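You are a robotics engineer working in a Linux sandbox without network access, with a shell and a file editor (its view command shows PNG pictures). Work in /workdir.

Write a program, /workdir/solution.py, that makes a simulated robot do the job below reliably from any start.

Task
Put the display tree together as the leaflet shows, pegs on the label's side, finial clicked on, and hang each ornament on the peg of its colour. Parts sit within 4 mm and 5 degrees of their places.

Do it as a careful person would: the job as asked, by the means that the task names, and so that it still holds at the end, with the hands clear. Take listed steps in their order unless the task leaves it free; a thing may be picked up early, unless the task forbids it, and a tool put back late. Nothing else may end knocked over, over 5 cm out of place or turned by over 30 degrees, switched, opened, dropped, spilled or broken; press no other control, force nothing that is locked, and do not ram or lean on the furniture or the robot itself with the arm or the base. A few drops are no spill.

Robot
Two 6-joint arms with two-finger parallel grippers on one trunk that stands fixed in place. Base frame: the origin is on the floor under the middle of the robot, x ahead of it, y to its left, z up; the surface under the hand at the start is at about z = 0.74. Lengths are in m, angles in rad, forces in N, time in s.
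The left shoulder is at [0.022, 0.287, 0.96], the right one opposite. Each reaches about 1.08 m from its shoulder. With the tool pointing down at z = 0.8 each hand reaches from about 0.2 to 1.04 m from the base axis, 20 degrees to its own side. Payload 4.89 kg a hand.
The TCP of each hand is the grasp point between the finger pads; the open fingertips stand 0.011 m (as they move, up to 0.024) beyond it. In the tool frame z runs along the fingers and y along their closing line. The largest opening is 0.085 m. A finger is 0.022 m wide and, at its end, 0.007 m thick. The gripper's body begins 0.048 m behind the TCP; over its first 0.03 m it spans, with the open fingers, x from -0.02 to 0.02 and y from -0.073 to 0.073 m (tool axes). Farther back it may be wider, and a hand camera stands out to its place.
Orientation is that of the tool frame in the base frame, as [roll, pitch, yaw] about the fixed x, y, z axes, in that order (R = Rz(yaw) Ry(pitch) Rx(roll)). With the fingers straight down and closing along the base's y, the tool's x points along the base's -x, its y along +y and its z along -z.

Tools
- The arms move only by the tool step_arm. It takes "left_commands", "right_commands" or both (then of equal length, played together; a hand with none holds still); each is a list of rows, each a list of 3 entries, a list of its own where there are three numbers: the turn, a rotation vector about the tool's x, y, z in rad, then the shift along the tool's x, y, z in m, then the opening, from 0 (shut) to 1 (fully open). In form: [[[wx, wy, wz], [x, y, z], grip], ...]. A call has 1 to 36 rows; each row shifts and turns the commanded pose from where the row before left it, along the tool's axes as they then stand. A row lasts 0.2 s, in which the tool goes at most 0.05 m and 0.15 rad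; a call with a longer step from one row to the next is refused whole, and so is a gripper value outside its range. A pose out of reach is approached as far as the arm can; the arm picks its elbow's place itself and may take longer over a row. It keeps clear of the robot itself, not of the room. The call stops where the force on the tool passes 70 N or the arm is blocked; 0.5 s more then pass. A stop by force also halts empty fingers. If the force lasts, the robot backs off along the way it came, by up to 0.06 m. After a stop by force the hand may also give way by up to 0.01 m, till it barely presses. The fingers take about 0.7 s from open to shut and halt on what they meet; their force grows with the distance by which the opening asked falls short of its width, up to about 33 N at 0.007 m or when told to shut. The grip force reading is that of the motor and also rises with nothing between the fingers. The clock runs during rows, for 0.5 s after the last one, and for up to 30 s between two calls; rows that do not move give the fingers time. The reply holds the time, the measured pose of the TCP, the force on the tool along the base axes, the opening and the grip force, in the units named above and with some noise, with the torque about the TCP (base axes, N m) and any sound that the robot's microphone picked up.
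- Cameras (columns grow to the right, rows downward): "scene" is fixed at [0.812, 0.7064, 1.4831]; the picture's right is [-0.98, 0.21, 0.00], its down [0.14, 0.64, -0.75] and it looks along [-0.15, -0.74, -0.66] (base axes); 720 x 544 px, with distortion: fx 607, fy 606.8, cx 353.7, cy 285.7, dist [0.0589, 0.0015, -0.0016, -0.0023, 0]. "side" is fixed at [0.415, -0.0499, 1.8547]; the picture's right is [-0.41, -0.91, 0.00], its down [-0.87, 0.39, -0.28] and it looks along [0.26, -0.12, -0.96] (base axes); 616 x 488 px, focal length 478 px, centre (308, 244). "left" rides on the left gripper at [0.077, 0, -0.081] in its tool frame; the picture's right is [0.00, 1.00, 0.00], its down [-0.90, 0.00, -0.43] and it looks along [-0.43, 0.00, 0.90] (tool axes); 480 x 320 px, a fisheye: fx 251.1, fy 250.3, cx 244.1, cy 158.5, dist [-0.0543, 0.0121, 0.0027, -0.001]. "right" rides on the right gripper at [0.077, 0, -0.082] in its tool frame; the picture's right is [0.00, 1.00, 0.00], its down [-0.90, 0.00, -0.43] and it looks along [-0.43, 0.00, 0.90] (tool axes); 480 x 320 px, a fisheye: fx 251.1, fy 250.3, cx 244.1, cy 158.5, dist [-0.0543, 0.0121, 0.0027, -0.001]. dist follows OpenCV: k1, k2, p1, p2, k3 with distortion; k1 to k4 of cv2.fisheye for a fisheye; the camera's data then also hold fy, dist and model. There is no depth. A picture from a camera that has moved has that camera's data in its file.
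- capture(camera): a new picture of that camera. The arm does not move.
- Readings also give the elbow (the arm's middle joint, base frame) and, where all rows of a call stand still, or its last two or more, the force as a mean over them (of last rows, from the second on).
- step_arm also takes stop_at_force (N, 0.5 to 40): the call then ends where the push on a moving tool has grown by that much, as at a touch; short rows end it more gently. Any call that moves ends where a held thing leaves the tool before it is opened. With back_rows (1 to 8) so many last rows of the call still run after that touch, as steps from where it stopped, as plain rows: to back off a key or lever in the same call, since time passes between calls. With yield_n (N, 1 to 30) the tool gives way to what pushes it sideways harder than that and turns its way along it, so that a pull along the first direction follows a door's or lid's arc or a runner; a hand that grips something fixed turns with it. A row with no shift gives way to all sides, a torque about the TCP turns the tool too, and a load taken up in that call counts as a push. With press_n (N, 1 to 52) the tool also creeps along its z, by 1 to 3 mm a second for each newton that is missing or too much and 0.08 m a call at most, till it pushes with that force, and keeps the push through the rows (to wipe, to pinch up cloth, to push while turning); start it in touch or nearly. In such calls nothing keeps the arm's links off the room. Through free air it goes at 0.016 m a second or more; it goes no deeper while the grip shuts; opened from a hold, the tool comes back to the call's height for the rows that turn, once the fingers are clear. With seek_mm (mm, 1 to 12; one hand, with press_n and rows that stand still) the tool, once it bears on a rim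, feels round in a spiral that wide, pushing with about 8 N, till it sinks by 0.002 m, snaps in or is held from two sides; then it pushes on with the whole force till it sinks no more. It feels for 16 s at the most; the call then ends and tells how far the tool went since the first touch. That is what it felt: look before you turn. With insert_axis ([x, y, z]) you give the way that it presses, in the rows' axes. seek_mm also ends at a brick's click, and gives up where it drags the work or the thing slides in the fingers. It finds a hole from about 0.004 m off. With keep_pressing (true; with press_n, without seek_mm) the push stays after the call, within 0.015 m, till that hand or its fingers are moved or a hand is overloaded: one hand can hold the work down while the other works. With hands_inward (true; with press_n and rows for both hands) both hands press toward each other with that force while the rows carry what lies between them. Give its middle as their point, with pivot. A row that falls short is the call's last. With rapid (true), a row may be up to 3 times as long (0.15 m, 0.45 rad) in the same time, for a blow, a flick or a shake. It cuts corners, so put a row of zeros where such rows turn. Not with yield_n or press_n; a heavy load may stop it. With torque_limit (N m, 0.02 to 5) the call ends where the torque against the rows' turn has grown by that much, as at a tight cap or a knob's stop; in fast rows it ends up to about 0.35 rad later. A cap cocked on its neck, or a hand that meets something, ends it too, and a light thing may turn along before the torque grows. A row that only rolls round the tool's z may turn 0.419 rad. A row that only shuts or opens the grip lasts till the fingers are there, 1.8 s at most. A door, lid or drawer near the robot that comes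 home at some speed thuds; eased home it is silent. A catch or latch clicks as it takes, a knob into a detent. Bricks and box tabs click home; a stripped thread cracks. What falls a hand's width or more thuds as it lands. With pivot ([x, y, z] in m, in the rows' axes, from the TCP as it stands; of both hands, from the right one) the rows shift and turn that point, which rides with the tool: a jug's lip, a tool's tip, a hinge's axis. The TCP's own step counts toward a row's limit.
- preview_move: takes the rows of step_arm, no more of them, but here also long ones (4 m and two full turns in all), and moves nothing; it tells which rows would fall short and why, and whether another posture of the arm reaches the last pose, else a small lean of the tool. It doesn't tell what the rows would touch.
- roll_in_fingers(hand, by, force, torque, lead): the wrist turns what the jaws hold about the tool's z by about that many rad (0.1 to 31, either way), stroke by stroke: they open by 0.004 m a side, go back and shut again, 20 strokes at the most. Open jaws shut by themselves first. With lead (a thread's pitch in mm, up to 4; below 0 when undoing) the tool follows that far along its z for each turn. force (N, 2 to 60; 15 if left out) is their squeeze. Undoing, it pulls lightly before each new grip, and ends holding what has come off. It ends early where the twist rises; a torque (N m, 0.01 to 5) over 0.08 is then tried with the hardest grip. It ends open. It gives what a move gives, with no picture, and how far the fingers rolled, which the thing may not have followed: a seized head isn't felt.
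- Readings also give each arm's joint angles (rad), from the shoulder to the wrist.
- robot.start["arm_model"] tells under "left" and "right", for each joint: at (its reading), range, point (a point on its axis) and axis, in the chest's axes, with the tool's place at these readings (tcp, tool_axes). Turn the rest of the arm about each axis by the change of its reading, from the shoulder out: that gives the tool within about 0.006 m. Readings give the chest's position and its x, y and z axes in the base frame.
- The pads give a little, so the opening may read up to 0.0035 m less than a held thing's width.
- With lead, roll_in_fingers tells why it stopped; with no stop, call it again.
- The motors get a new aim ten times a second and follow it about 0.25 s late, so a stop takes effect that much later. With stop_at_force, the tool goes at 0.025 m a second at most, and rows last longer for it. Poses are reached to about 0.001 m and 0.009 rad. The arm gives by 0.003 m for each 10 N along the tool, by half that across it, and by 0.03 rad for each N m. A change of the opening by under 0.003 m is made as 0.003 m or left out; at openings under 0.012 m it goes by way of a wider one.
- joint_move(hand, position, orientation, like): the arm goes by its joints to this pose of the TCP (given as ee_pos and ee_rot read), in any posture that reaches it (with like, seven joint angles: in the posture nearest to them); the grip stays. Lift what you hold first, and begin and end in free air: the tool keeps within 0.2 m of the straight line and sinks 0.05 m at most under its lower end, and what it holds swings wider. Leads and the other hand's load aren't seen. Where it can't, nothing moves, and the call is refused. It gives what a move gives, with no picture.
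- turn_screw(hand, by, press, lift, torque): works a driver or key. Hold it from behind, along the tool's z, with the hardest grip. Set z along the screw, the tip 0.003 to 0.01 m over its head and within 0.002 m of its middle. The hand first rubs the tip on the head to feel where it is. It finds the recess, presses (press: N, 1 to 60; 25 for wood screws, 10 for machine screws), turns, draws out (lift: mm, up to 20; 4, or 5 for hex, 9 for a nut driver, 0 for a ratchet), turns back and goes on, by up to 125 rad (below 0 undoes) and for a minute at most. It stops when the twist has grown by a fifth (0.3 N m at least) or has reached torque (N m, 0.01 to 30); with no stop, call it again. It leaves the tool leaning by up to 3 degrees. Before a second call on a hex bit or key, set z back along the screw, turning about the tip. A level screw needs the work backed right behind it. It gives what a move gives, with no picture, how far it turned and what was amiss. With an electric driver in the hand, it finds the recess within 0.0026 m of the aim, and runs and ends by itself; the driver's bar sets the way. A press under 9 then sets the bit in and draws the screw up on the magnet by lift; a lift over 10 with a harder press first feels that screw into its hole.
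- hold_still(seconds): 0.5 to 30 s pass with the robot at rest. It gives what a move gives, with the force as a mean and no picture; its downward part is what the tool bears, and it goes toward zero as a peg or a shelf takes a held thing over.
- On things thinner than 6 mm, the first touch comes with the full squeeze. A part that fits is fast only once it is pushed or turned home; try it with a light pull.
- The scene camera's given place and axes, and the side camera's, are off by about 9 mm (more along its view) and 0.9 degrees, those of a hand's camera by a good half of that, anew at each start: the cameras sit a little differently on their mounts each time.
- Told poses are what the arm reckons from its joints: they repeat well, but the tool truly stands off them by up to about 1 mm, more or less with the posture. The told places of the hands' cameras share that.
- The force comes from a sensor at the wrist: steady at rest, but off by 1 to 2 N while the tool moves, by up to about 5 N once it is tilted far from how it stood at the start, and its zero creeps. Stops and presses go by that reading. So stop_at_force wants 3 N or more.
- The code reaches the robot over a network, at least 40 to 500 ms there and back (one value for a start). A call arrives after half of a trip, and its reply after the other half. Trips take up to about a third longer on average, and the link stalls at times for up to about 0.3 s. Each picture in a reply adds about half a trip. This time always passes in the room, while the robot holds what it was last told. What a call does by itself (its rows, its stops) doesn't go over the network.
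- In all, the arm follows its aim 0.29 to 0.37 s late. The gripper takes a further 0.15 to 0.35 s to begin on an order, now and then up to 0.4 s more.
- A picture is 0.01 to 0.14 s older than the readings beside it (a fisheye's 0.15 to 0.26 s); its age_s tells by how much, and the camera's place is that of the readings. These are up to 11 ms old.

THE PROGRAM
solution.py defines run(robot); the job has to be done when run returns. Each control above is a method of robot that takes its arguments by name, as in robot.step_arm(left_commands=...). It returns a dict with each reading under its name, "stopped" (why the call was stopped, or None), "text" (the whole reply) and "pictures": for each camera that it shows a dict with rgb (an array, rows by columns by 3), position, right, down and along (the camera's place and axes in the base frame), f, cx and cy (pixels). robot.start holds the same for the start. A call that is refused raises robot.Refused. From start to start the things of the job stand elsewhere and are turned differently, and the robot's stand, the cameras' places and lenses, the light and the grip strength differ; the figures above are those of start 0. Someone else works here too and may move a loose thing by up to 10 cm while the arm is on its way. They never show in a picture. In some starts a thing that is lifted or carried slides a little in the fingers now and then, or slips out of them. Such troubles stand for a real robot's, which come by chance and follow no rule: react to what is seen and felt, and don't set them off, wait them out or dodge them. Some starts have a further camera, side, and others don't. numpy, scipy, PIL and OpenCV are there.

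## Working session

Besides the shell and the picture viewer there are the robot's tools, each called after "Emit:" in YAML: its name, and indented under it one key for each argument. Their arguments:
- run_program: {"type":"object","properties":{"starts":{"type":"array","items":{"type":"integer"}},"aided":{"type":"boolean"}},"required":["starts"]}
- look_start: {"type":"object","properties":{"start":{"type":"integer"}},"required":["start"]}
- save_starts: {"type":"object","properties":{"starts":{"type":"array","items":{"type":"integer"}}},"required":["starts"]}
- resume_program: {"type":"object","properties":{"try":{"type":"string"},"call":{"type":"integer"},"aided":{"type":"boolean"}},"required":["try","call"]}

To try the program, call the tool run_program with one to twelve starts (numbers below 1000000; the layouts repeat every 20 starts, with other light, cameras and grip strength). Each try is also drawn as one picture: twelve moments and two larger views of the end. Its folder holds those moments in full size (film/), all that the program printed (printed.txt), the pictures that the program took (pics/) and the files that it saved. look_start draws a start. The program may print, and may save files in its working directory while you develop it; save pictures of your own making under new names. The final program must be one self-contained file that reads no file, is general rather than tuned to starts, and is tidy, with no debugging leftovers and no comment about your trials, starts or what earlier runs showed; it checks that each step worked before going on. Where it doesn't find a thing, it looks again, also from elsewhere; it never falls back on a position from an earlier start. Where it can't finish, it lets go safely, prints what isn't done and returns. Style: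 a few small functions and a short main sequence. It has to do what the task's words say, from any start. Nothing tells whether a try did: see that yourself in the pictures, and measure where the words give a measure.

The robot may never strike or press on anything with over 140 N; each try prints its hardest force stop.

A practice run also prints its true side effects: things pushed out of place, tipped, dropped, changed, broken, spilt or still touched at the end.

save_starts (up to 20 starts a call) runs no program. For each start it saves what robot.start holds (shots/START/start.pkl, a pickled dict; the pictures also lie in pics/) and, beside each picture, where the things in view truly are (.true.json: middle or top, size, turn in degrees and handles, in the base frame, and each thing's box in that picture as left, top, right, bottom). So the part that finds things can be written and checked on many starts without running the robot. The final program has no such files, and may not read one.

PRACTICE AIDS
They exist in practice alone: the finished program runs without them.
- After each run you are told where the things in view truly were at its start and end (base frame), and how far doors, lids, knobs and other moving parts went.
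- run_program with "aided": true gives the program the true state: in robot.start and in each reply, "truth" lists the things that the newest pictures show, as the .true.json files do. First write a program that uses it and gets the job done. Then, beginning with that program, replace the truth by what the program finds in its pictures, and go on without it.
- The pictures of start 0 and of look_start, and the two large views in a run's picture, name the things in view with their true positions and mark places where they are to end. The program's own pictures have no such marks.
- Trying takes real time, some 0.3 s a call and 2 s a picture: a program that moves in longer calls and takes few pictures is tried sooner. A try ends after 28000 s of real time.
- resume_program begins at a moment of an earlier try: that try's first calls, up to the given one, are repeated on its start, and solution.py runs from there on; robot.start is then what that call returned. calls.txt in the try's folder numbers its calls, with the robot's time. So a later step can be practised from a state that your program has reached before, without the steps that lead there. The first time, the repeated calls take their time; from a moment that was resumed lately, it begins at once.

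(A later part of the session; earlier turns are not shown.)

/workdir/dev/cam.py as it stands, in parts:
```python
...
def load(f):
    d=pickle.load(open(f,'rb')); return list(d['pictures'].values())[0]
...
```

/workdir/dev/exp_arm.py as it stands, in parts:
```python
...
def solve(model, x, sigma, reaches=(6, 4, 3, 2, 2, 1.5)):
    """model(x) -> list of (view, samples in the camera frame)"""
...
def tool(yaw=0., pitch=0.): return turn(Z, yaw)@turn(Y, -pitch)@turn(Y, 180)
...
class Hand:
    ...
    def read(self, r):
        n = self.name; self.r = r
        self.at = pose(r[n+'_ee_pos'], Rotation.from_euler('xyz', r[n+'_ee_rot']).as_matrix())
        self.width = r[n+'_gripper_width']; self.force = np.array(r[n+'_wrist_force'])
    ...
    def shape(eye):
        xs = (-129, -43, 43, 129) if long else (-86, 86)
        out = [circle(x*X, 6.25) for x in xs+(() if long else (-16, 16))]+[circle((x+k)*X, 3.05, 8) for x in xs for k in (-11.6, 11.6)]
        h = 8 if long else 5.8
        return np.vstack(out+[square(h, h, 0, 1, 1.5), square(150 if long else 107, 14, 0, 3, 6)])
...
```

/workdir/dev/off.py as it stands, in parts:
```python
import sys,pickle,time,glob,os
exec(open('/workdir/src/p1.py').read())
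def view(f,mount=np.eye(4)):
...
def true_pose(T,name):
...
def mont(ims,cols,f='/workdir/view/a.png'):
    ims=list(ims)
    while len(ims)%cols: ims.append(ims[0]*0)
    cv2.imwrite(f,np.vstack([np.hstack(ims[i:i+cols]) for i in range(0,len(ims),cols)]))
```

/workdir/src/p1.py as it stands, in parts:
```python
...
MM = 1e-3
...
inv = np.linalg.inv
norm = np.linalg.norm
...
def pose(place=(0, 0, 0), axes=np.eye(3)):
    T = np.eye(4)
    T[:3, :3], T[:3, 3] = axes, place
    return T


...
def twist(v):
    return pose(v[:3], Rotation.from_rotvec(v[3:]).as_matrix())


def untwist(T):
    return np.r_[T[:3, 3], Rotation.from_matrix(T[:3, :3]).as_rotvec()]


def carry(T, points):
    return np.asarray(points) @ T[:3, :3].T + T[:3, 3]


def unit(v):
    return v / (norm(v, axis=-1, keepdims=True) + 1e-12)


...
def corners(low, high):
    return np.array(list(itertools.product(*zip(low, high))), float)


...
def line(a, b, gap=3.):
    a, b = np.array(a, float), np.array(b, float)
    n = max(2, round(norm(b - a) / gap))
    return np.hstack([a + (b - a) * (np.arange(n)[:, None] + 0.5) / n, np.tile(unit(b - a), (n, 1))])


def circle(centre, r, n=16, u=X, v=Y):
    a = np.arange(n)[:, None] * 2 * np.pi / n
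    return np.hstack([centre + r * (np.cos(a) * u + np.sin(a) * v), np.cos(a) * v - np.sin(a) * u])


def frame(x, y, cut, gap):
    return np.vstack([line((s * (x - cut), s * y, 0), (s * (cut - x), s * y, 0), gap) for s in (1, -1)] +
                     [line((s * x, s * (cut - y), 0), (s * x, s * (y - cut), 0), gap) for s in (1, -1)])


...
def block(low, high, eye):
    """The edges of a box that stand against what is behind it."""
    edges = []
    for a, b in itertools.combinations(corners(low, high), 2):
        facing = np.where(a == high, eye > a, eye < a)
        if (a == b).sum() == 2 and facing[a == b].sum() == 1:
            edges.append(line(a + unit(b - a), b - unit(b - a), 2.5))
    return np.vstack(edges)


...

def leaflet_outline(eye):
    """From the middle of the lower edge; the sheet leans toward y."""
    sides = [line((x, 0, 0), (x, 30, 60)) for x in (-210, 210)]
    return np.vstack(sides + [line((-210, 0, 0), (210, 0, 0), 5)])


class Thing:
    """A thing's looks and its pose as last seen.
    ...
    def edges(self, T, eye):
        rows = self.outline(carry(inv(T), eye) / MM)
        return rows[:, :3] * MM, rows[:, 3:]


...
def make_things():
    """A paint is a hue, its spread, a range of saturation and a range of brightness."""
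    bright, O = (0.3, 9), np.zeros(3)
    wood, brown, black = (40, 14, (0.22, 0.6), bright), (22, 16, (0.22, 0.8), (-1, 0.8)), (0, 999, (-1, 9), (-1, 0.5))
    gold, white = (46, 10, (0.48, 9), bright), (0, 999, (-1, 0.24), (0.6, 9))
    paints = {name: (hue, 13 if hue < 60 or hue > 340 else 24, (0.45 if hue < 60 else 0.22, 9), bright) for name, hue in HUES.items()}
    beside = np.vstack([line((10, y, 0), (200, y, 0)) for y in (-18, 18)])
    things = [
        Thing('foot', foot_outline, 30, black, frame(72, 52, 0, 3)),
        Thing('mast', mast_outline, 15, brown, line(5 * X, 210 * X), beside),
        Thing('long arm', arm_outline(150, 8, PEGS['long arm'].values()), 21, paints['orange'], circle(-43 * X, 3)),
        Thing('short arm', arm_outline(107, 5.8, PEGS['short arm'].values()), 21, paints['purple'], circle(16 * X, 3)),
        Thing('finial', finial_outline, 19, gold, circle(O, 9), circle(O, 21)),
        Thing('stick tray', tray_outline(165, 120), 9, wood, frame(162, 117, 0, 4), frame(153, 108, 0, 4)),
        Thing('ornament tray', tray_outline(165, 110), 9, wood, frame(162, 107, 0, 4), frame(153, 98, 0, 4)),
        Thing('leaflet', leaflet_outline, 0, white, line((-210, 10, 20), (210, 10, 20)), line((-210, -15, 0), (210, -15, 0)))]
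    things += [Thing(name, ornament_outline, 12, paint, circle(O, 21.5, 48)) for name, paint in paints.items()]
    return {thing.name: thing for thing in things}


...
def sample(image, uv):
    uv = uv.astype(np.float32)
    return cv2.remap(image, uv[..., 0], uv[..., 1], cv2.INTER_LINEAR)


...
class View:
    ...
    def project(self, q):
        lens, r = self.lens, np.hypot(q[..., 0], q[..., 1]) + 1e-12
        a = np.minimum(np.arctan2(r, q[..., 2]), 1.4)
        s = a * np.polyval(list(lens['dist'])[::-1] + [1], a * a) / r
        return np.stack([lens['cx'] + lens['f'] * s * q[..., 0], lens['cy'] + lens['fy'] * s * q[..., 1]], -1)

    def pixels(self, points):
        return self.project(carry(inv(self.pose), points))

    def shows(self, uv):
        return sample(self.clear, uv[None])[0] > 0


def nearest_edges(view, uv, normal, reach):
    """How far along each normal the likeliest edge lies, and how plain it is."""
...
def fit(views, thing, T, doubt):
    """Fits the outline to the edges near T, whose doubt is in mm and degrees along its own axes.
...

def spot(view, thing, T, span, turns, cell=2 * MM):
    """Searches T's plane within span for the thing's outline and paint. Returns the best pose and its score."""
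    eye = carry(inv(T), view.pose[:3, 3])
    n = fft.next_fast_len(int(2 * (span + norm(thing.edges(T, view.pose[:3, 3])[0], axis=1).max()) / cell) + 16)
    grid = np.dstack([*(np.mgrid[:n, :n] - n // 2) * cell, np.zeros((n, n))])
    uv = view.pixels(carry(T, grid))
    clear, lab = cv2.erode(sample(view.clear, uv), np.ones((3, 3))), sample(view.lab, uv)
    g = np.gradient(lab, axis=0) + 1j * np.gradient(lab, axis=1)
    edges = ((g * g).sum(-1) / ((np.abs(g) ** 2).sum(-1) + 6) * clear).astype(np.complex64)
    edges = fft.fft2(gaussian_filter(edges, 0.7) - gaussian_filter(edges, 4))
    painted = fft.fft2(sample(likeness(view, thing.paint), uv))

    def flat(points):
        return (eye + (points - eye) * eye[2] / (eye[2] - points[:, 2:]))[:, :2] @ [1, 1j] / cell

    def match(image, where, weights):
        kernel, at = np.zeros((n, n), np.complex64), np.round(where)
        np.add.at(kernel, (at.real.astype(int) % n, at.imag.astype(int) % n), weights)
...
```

View /workdir/view/a.png

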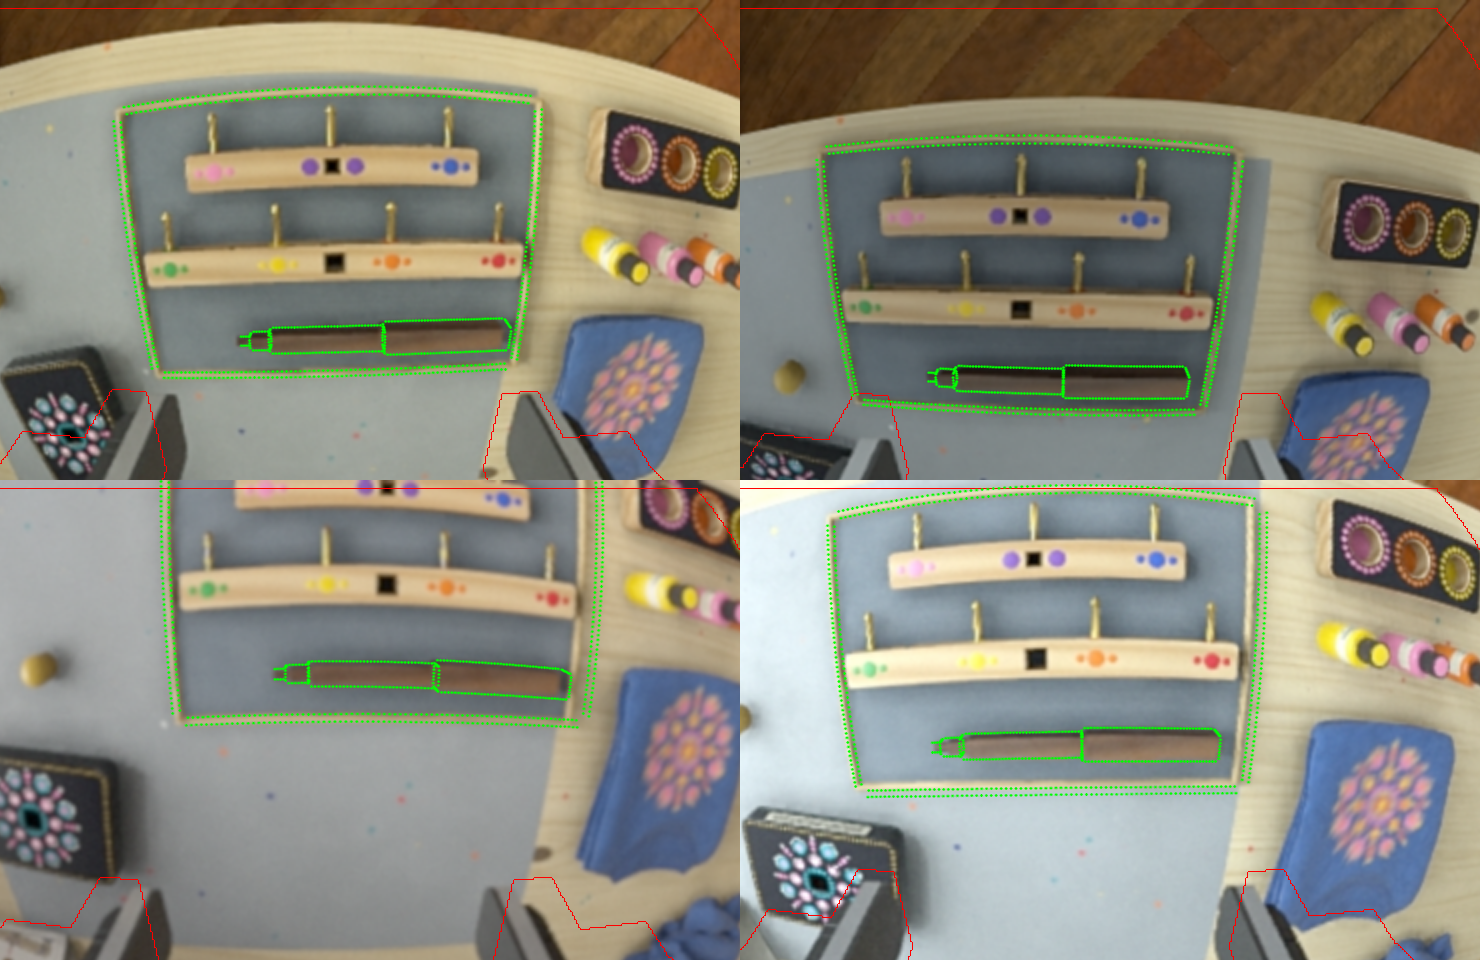

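```bash
cd /workdir && python - <<'E'
s=open('src/p1.py').read()
s=s.replace("edges.append(line(a + unit(b - a), b - unit(b - a), 2.5))","edges.append(line(a + unit(b - a), b - unit(b - a), np.sqrt(norm(b - a)) / 3))")
s=s.replace("""    beside = np.vstack([line((10, y, 0), (200, y, 0)) for y in (-18, 18)])
""","""    ends = np.vstack([line(3 * X, 20 * X), line(195 * X, 212 * X)])
    round_mast = np.vstack([circle(-10 * X, 3), circle(232 * X, 3), circle((100, 20, 0), 3), circle((100, -20, 0), 3)])
""").replace("brown, line(5 * X, 210 * X), beside)","brown, ends, round_mast)")
s+='''

def solve_mount(thing, views, poses):
    """The camera's offset on its mount that makes the poses seen in several views agree, and the pixels left over."""
    points = thing.edges(poses[0], views[0].pose[:3, 3])[0][::4]
    seen = [view.pixels(carry(T, points)) for view, T in zip(views, poses)]

    def misses(x):
        place = carry(poses[0] @ twist(x[6:]), points)
        return np.array([(view.project(carry(inv(view.told @ twist(x[:6])), place)) - uv)[view.shows(uv)].ravel()
                         for view, uv in zip(views, seen)], object)

    x = least_squares(lambda x: np.r_[np.concatenate(misses(x)), 100 * x[:6]].astype(float), np.zeros(12)).x
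    return twist(x[:6]), poses[0] @ twist(x[6:]), max(np.sqrt(np.mean(m * m)) for m in misses(x))
'''
open('src/p1.py','w').write(s)
E
cat > dev/t_cal.py <<'E'
exec(open('/workdir/dev/off.py').read())
th=make_things(); M={}
for s in range(20,30):
    d=f'/workdir/runs/011_start{s}'; T=pickle.load(open(d+'/truth.pkl','rb'))
    for h,k in (('l','long arm'),('r','blue')):
        t=th[k]; G=true_pose(T,k); V=[view(f'{d}/c{h}{i}.pkl') for i in range(5)]; out=''
        for rnd in range(2):
            P=[];Q=[]
            for v in V:
                p,sc=spot(v,t,G,.02,np.arange(-4,5)*(1 if h=='l' else 3),1.2*MM); p,q=fit([v],t,p,(4,4,8,1,1,3)); P.append(p); Q.append(q)
            m,G2,res=solve_mount(t,V,P); e=untwist(inv(true_pose(T,k))@G2); u=untwist(m)
            out=f"{s} {h} q{np.round(min(Q),2)} res {res:.2f} m {np.round(u[:3]*1e3,1)} {np.round(np.degrees(u[3:]),2)} err {np.round(e[:3]*1e3,1)} {np.round(np.degrees(e[3:]),1)}"
            V=[view(f'{d}/c{h}{i}.pkl',m) for i in range(5)]; G=G2
            if rnd==0: u0=u
        print(out,'d',np.round(norm(u[:3]-u0[:3])*1e3,2)); M[s,h]=m
pickle.dump(M,open('/workdir/dev/mounts.pkl','wb'))
E
time OMP_NUM_THREADS=1 python dev/t_cal.py
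```

```text
20 l q0.94 res 0.17 m [ 1.8 -8.4 -2.2] [-0.09 -0.07 -0.04] err [-1.4  0.4 -1.1] [ 0.1 -0.1  0.6] d 0.06
20 r q0.82 res 0.31 m [ 4.6 -3.8 -6.4] [ 0.05  0.1  -0.15] err [-1.  -0.9  0.4] [-0.4 -2.3  0.5] d 0.66
21 l q0.9 res 0.31 m [-5.7  2.3 12.9] [-0.31  0.14  0.08] err [-1.1 -1.  -1.4] [ 1.   0.1 -0.2] d 0.86
21 r q0.8 res 0.47 m [-1.4  1.9  7.1] [-0.1  -0.5  -0.18] err [-0.5 -0.4 -0.7] [-0.5 -1.6  0.2] d 1.09
22 l q0.96 res 0.29 m [-7.   2.2 -5.1] [-0.19  0.72 -0.1 ] err [-0.8  0.3 -1.7] [ 0.3  0.1 -0.2] d 0.29
22 r q0.87 res 0.23 m [ 2.5  0.  -6.8] [-0.32 -0.5  -0.01] err [-1.8 -0.8  1.1] [-0.1 -2.6 -0.2] d 0.87
23 l q0.37 res 6.40 m [ -7.3  -5.1 -11.4] [-1.47  2.48 -0.05] err [-2.2 -0.3  3. ] [-0.9  0.8  1.4] d 20.73
23 r q0.84 res 0.37 m [ -4.7  -2.8 -13.3] [-0.07 -0.32  0.03] err [-0.5 -0.5  0.6] [ 0.5 -2.  -0.9] d 0.52
24 l q0.91 res 0.30 m [ 2.1 -1.5 -6.1] [-0.6  -0.52  0.87] err [-0.9  0.4 -2.5] [ 0.3  0.1 -0.9] d 2.28
24 r q0.85 res 0.26 m [-1.3  3.   1.5] [0.25 0.84 0.12] err [-1.4 -0.2  0.9] [ 0.3 -1.8 -0.2] d 0.64
25 l q0.92 res 0.21 m [ 2.3  0.2 -9.4] [ 0.26  0.18 -0.05] err [0.3 1.8 0.2] [ 0.5  0.1 -0.1] d 2.53
25 r q0.8 res 0.34 m [-5.7 -3.  -5.7] [-0.41  0.38 -0.06] err [-1.1  0.7  1.5] [ 0.2 -2.  -0.6] d 0.55
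26 l q0.91 res 0.22 m [ 2.  -7.5 -3.7] [-0.15 -0.38 -0.45] err [-0.3  0.3 -1.1] [ 0.5  0.  -0.3] d 0.1
26 r q0.82 res 0.40 m [ 1.5 -5.5  3.5] [-0.72  0.02 -0.19] err [-1.2  0.3  0.9] [-0.2 -1.8  0.3] d 3.86
27 l q0.94 res 0.41 m [-1.5  0.2 -4.3] [ 0.08  0.19 -0.01] err [ 0.3 -0.7 -1.1] [ 0.4  0.  -0.3] d 0.06
27 r q0.86 res 0.28 m [-2.4 -0.3  7.1] [-0.84 -0.05  0.  ] err [-0.3 -1.3 -0.1] [ 0.1 -2.   0.3] d 0.44
28 l q0.91 res 0.25 m [-0.6 -2.4 -8.6] [ 0.06 -0.48 -0.2 ] err [ 0.2 -1.5 -1.8] [ 0.1  0.1 -0.3] d 3.48
28 r q0.78 res 0.45 m [-1.6 -5.5  1.4] [-0.36  0.59 -0.35] err [ 0.2 -0.4  1.1] [ 0.3 -1.6  0.6] d 4.09
29 l q0.88 res 0.33 m [-0.4 -2.   9.3] [-0.46 -0.13 -0.11] err [ 0.1 -2.5 -2.1] [ 0.9 -0.  -0. ] d 0.6
29 r q0.46 res 0.80 m [-5.8 -2.2 -1.8] [-0.62  0.7   0.03] err [ 2.8 -0.1  0.8] [-0.3 -0.2 -0.8] d 3.37
real	0m9.085s
user	0m9.104s
sys	0m0.236s
```

```bash
cd /workdir && cat > /tmp/t.py <<'E'
exec(open('/workdir/dev/off.py').read())
M=pickle.load(open('/workdir/dev/mounts.pkl','rb')); ims=[]
for s,h,n in ((20,'l','sl2'),(26,'l','sl1'),(21,'r','cr0'),(27,'r','cr1')):
    f=f'/workdir/runs/011_start{s}/{n}.pkl'; r=pickle.load(open(f,'rb')); v=view(f,M[s,h]); print(r['width'])
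    im=cv2.resize((255*(v.lens['rgb'][...,::-1]/255.)**0.55).astype(np.uint8),None,fx=4,fy=4,interpolation=cv2.INTER_CUBIC)
    for sd in (1,-1):
        for p in (v.pixels(carry(r['tool'],corners((-.011,.0426,-.0264),(.011,.0496,.0111))*[1,sd,1]))+.5)*4-.5: cv2.circle(im,tuple(np.round(p).astype(int)),3,(0,255,0),-1)
    ims.append(np.hstack([im[740:,300:750],im[740:,1200:1650]]))
mont(ims,2)
E
python /tmp/t.py
```

```text
0.0851
0.0853
0.0853
0.0851
```

View /workdir/view/a.png

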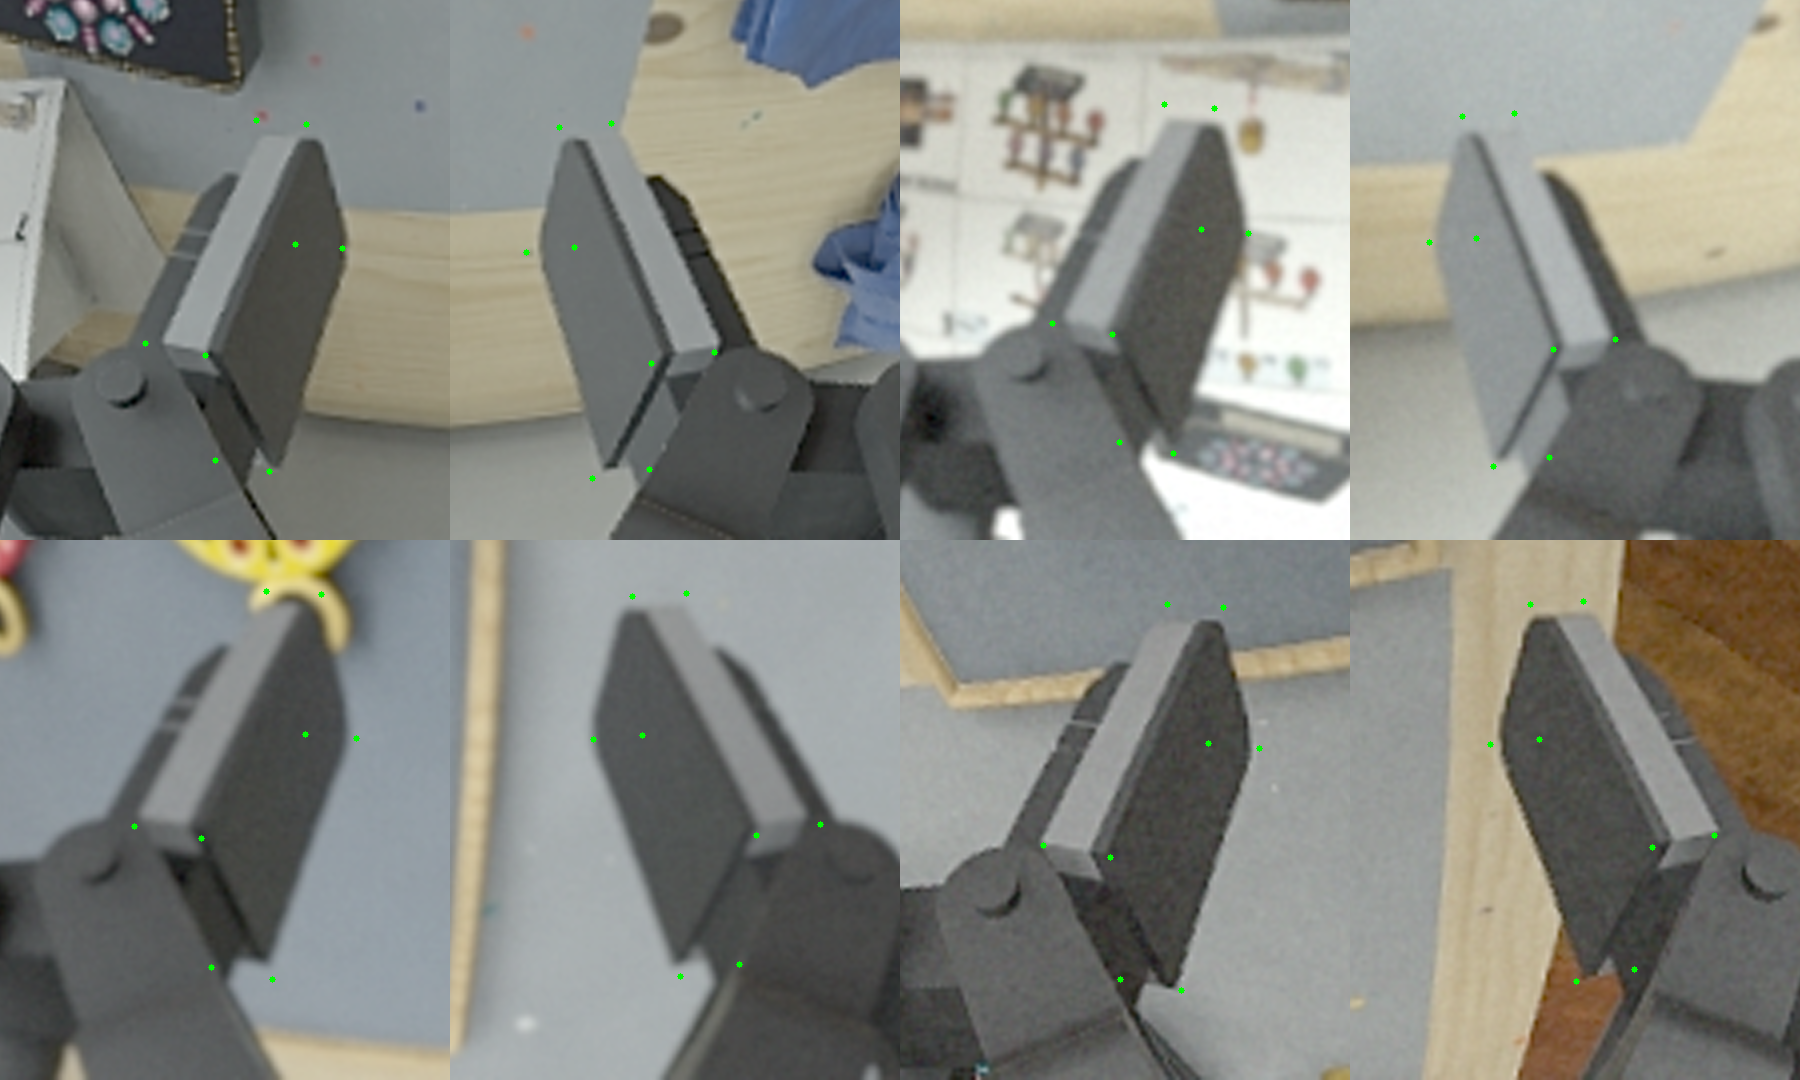

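```bash
cd /workdir && cat > dev/t_pad.py <<'E'
exec(open('/workdir/dev/off.py').read())
M=pickle.load(open('/workdir/dev/mounts.pkl','rb'))
# each edge: ends, direction of its free offset
E=[((-10.5,42.6,-23),(-10.5,42.6,8),Y),((-8,42.6,11),(8,42.6,11),Z),((11,44.5,11),(11,48.5,11),Z),((11,49.6,-23),(11,49.6,2),Y),((11,44,-23),(11,44,8),Y),((-8,42.6,-25.5),(6,42.6,-25.5),Z),((11,45,-26),(11,49,-26),Z)]
def outline(o):
    rows=[line(np.array(a)+k*d,np.array(b)+k*d,1.) for (a,b,d),k in zip(E,o)]
    idx=np.concatenate([[i]*len(r) for i,r in enumerate(rows)]); r=np.vstack(rows)
    return np.vstack([r,r*[1,-1,1,1,-1,1]]),np.r_[idx,idx]
data=[]
for (s,h),m in M.items():
    if (s,h) in((23,'l'),(29,'r')): continue
    V=[];
    for f in glob.glob(f'/workdir/runs/011_start{s}/[sc]{h}?.pkl'):
        v=view(f,m); tool=pickle.load(open(f,'rb'))['tool']; v.pose=inv(tool)@v.pose; v.clear[:]=1; V.append(v)
    data.append((s,h,V))
o=np.zeros(len(E)); t=np.zeros((len(data),3))
for it,reach in enumerate((4,3,3,2,2,1.5,1.5)):
    rows,idx=outline(o); A=[];b=[];W=[]
    for j,(s,h,V) in enumerate(data):
        for v in V:
            P=rows[:,:3]*MM+t[j]*MM; uv=v.pixels(P); n=unit(v.pixels(P+1e-4*rows[:,3:])-uv)[:,::-1]*[1,-1]
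            off,w=nearest_edges(v,uv,n,reach); J=np.zeros((len(P),len(E)+3*len(data)))
            D=np.array([E[i][2] for i in idx])*np.where(rows[:,1:2]>0,[1,1,1],[1,-1,1])
            J[np.arange(len(P)),idx]=((v.pixels(P+D*1e-5)-uv)*n).sum(1)*100
            for k in range(3): J[:,len(E)+3*j+k]=((v.pixels(P+np.eye(3)[k]*1e-5)-uv)*n).sum(1)*100
            A.append(J);b.append(off);W.append(w)
    A,b,w=np.vstack(A),np.concatenate(b),np.concatenate(W); d=np.zeros(A.shape[1]); pr=np.r_[np.full(len(E),.01),np.full(3*len(data),30.)]
    for _ in range(5):
        W=w/(1+((b-A@d)/(.25*reach))**2)**2; d=np.linalg.solve(A.T@(A*W[:,None])+np.diag(pr),A.T@(W*b)-pr*np.r_[o,t.ravel()])
    o+=d[:len(E)]; t+=d[len(E):].reshape(-1,3)
e=b-A@d; I=np.tile(idx,len(b)//len(idx))
print('offsets',np.round(o,2)); print('good',[round(float((w*(abs(e)<.8))[I==i].mean()),2) for i in range(len(E))],'rms',[round(float(np.sqrt((W*e*e)[I==i].sum()/W[I==i].sum())),2) for i in range(len(E))])
for (s,h,V),x in zip(data,t): print(s,h,np.round(x,2),end=' | ')
print(t.mean(0),t.std(0))
E
OMP_NUM_THREADS=1 python dev/t_pad.py
```

```text
offsets [-0.01  0.24 -2.57 -0.13  0.2  -0.58  0.21]
good [0.58, 0.5, 0.44, 0.57, 0.61, 0.36, 0.37] rms [0.23, 0.27, 0.26, 0.22, 0.23, 0.3, 0.28]
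20 l [-0.31  1.07  0.05] | 20 r [ 0.07 -0.3  -0.25] | 21 l [0.16 0.95 0.22] | 21 r [-0.12 -0.55  0.09] | 22 l [-0.53  0.72  0.32] | 22 r [ 0.29  0.27 -0.08] | 23 r [-0.31 -0.7  -0.3 ] | 24 l [-0.84 -0.17 -0.13] | 24 r [ 1.06 -0.05  0.  ] | 25 l [-0.86 -0.53 -0.01] | 25 r [ 0.    0.62 -0.44] | 26 l [-0.73  0.15  0.14] | 26 r [ 0.55 -0.21 -0.08] | 27 l [ 0.79 -0.01 -0.01] | 27 r [-0.09 -0.55 -0.52] | 28 l [ 0.81 -0.74  0.54] | 28 r [-0.71  0.35 -0.11] | 29 l [1.04 0.   0.57] | [ 1.47016873e-02  1.78829430e-02 -4.80708087e-05] [0.61895499 0.53961212 0.28418742]
```

```bash
cd /workdir && python - <<'E'
s=open('src/p1.py').read()
s=s[:s.index("def solve_mount")]+'''def find_mount(view, tool):
    """The camera's offset from its told pose, from where it sees the open fingers, and how well they fit."""
    fingers = Thing('fingers', fingers_outline, 0, None, fingers_outline(None))
    points, directions = fingers.edges(tool, view.pose[:3, 3])
    offsets = np.mgrid[-18:19:1.5, -15:16:1.5, -18:19:1.5].reshape(3, -1).T * MM
    along = view.pixels(carry(tool, points + 1e-4 * directions)) - view.pixels(carry(tool, points))
    edges = gaussian_filter(edge_field(view.lab, 1), 1.5)
    uv = view.pixels(carry(tool, points[::3] + offsets[:, None]))
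    score = (sample(edges.real, uv) + 1j * sample(edges.imag, uv)) @ -np.exp(-2j * np.angle(along[::3] @ [1j, 1]))
    view.clear[:] = 1
    seen, quality = fit([view], fingers, tool @ pose(offsets[score.real.argmax()]), (2, 2, 2, ROT, ROT, ROT))
    return inv(view.told) @ tool @ inv(seen) @ view.pose, quality
'''
s=s.replace('''def leaflet_outline''','''def fingers_outline(eye):
    """The pads of the open fingers, in the tool frame."""
    ends = (((-10.5, 42.6, -23), (-10.5, 42.6, 8)), ((-8, 42.6, 11.2), (8, 42.6, 11.2)), ((-8, 42.6, -26.1), (6, 42.6, -26.1)),
            ((11, 44.2, -23), (11, 44.2, 7)), ((11, 49.5, -23), (11, 49.5, 2)),
            ((11, 44.5, 8.4), (11, 48.5, 8.4)), ((11, 45, -25.8), (11, 49, -25.8)))
    pad = np.vstack([line(a, b, 1) for a, b in ends])
    return np.vstack([pad, pad * [1, -1, 1, 1, -1, 1]])


def leaflet_outline''')
s=s.replace('''    g = np.gradient(lab, axis=0) + 1j * np.gradient(lab, axis=1)
    edges = ((g * g).sum(-1) / ((np.abs(g) ** 2).sum(-1) + 6) * clear).astype(np.complex64)
''','''    edges = edge_field(lab, 6) * clear
''').replace('''def spot(''','''def edge_field(lab, faint):
    """For each pixel, the plainness of its edge and twice the angle of its normal, as a complex number."""
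    g = np.gradient(lab, axis=0) + 1j * np.gradient(lab, axis=1)
    return ((g * g).sum(-1) / ((np.abs(g) ** 2).sum(-1) + faint)).astype(np.complex64)


def spot(''')
open('src/p1.py','w').write(s)
E
cat > dev/t_fing.py <<'E'
exec(open('/workdir/dev/off.py').read())
from multiprocessing import Pool
M=pickle.load(open('/workdir/dev/mounts.pkl','rb')); ROT=float(sys.argv[1])
def job(key):
    s,h=key; out=[]
    for f in sorted(glob.glob(f'/workdir/runs/011_start{s}/[sc]{h}?.pkl'))[-6:]:
        v=view(f); tool=pickle.load(open(f,'rb'))['tool']; m,q=find_mount(v,tool)
        p=carry(inv(v.told),tool[:3,3]); e=carry(m,p)-carry(M[key],p)
        out.append([*e*1e3,*np.degrees(untwist(m)[3:]),q])
    return np.array(out)
if __name__=='__main__':
    t0=time.time(); keys=list(M); R=Pool(2).map(job,keys); print(time.time()-t0)
    for k,r in zip(keys,R): print(k,'mean',np.round(np.median(r[:,:3],0),1),'dev',np.round(np.abs(r[:,:3]-np.median(r[:,:3],0)).max(0),1),'rot',np.round(np.median(r[:,3:6],0),2),np.round(np.degrees(untwist(M[k])[3:]),2),'q',np.round(r[:,6].min(),2),np.round(r[:,6].max(),2))
E
OMP_NUM_THREADS=1 python dev/t_fing.py 0.5
```

```text
7.170251131057739
(20, 'l') mean [-1.2  0.1 -0.2] dev [1.1 0.9 0.6] rot [-0.17  0.07  0.06] [-0.09 -0.07 -0.04] q 0.9 0.97
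(20, 'r') mean [ 0.4 -0.2  1.2] dev [0.8 1.  0.7] rot [0.05 0.13 0.27] [ 0.05  0.1  -0.15] q 0.74 0.89
(21, 'l') mean [-0.9  0.3 -0.2] dev [1.2 0.6 0.8] rot [-0.2   0.14 -0.05] [-0.31  0.14  0.08] q 0.88 0.94
(21, 'r') mean [ 0.4  0.3 -1. ] dev [0.7 1.2 1.3] rot [-0.02 -0.24 -0.26] [-0.1  -0.5  -0.18] q 0.71 0.91
(22, 'l') mean [-0.6 -0.3 -0.8] dev [0.5 1.6 0.8] rot [-0.17  0.47 -0.1 ] [-0.19  0.72 -0.1 ] q 0.91 0.98
(22, 'r') mean [0.2 0.3 2.2] dev [1.1 0.9 0.8] rot [-0.01 -0.27 -0.3 ] [-0.32 -0.5  -0.01] q 0.85 0.91
(23, 'l') mean [ 3.7  0.2 -7.7] dev [0.4 1.  1.3] rot [-0.13  0.3   0.37] [-1.47  2.48 -0.05] q 0.8 0.94
(23, 'r') mean [ 0.7 -0.2  1.7] dev [0.9 1.  0.6] rot [-0.14 -0.13 -0.43] [-0.07 -0.32  0.03] q 0.78 0.92
(24, 'l') mean [-0.5 -0.5 -0.9] dev [0.4 1.6 0.5] rot [-0.32 -0.23 -0.02] [-0.6  -0.52  0.87] q 0.93 0.98
(24, 'r') mean [-0.1 -0.4  2.2] dev [1.4 0.7 1.3] rot [0.1  0.51 0.16] [0.25 0.84 0.12] q 0.76 0.92
(25, 'l') mean [ 0.4 -0.9 -0.3] dev [1.1 0.6 0.6] rot [ 0.03  0.09 -0.32] [ 0.26  0.18 -0.05] q 0.93 0.99
(25, 'r') mean [-0.8 -0.3  0.8] dev [1.6 1.3 0.4] rot [-0.06  0.2   0.02] [-0.41  0.38 -0.06] q 0.81 0.92
(26, 'l') mean [-0.4 -0.6 -0.6] dev [0.5 1.3 0.7] rot [-0.08 -0.3  -0.51] [-0.15 -0.38 -0.45] q 0.86 0.95
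(26, 'r') mean [-0.2  0.2  2.2] dev [0.9 0.5 0.4] rot [-0.28  0.1   0.09] [-0.72  0.02 -0.19] q 0.88 0.97
(27, 'l') mean [-0.1  1.  -0.1] dev [1.6 0.5 0.9] rot [ 0.01  0.14 -0.53] [ 0.08  0.19 -0.01] q 0.92 0.97
(27, 'r') mean [ 0.3 -0.7  0.9] dev [1.1 1.  0.4] rot [-0.31  0.05  0.06] [-0.84 -0.05  0.  ] q 0.72 0.94
(28, 'l') mean [ 0.6  1.1 -0.3] dev [0.5 1.5 0.8] rot [-0.03 -0.17 -0.39] [ 0.06 -0.48 -0.2 ] q 0.88 0.98
(28, 'r') mean [ 0.3 -1.   0.5] dev [1.3 1.5 0.9] rot [-0.05  0.32  0.31] [-0.36  0.59 -0.35] q 0.65 0.9
(29, 'l') mean [ 0.   1.3 -0.4] dev [0.9 1.1 0.3] rot [-0.21 -0.06 -0.07] [-0.46 -0.13 -0.11] q 0.85 0.96
(29, 'r') mean [ 0.5 -0.2 14.8] dev [0.7 1.3 1.1] rot [-0.3   0.43 -0.09] [-0.62  0.7   0.03] q 0.47 0.96
```

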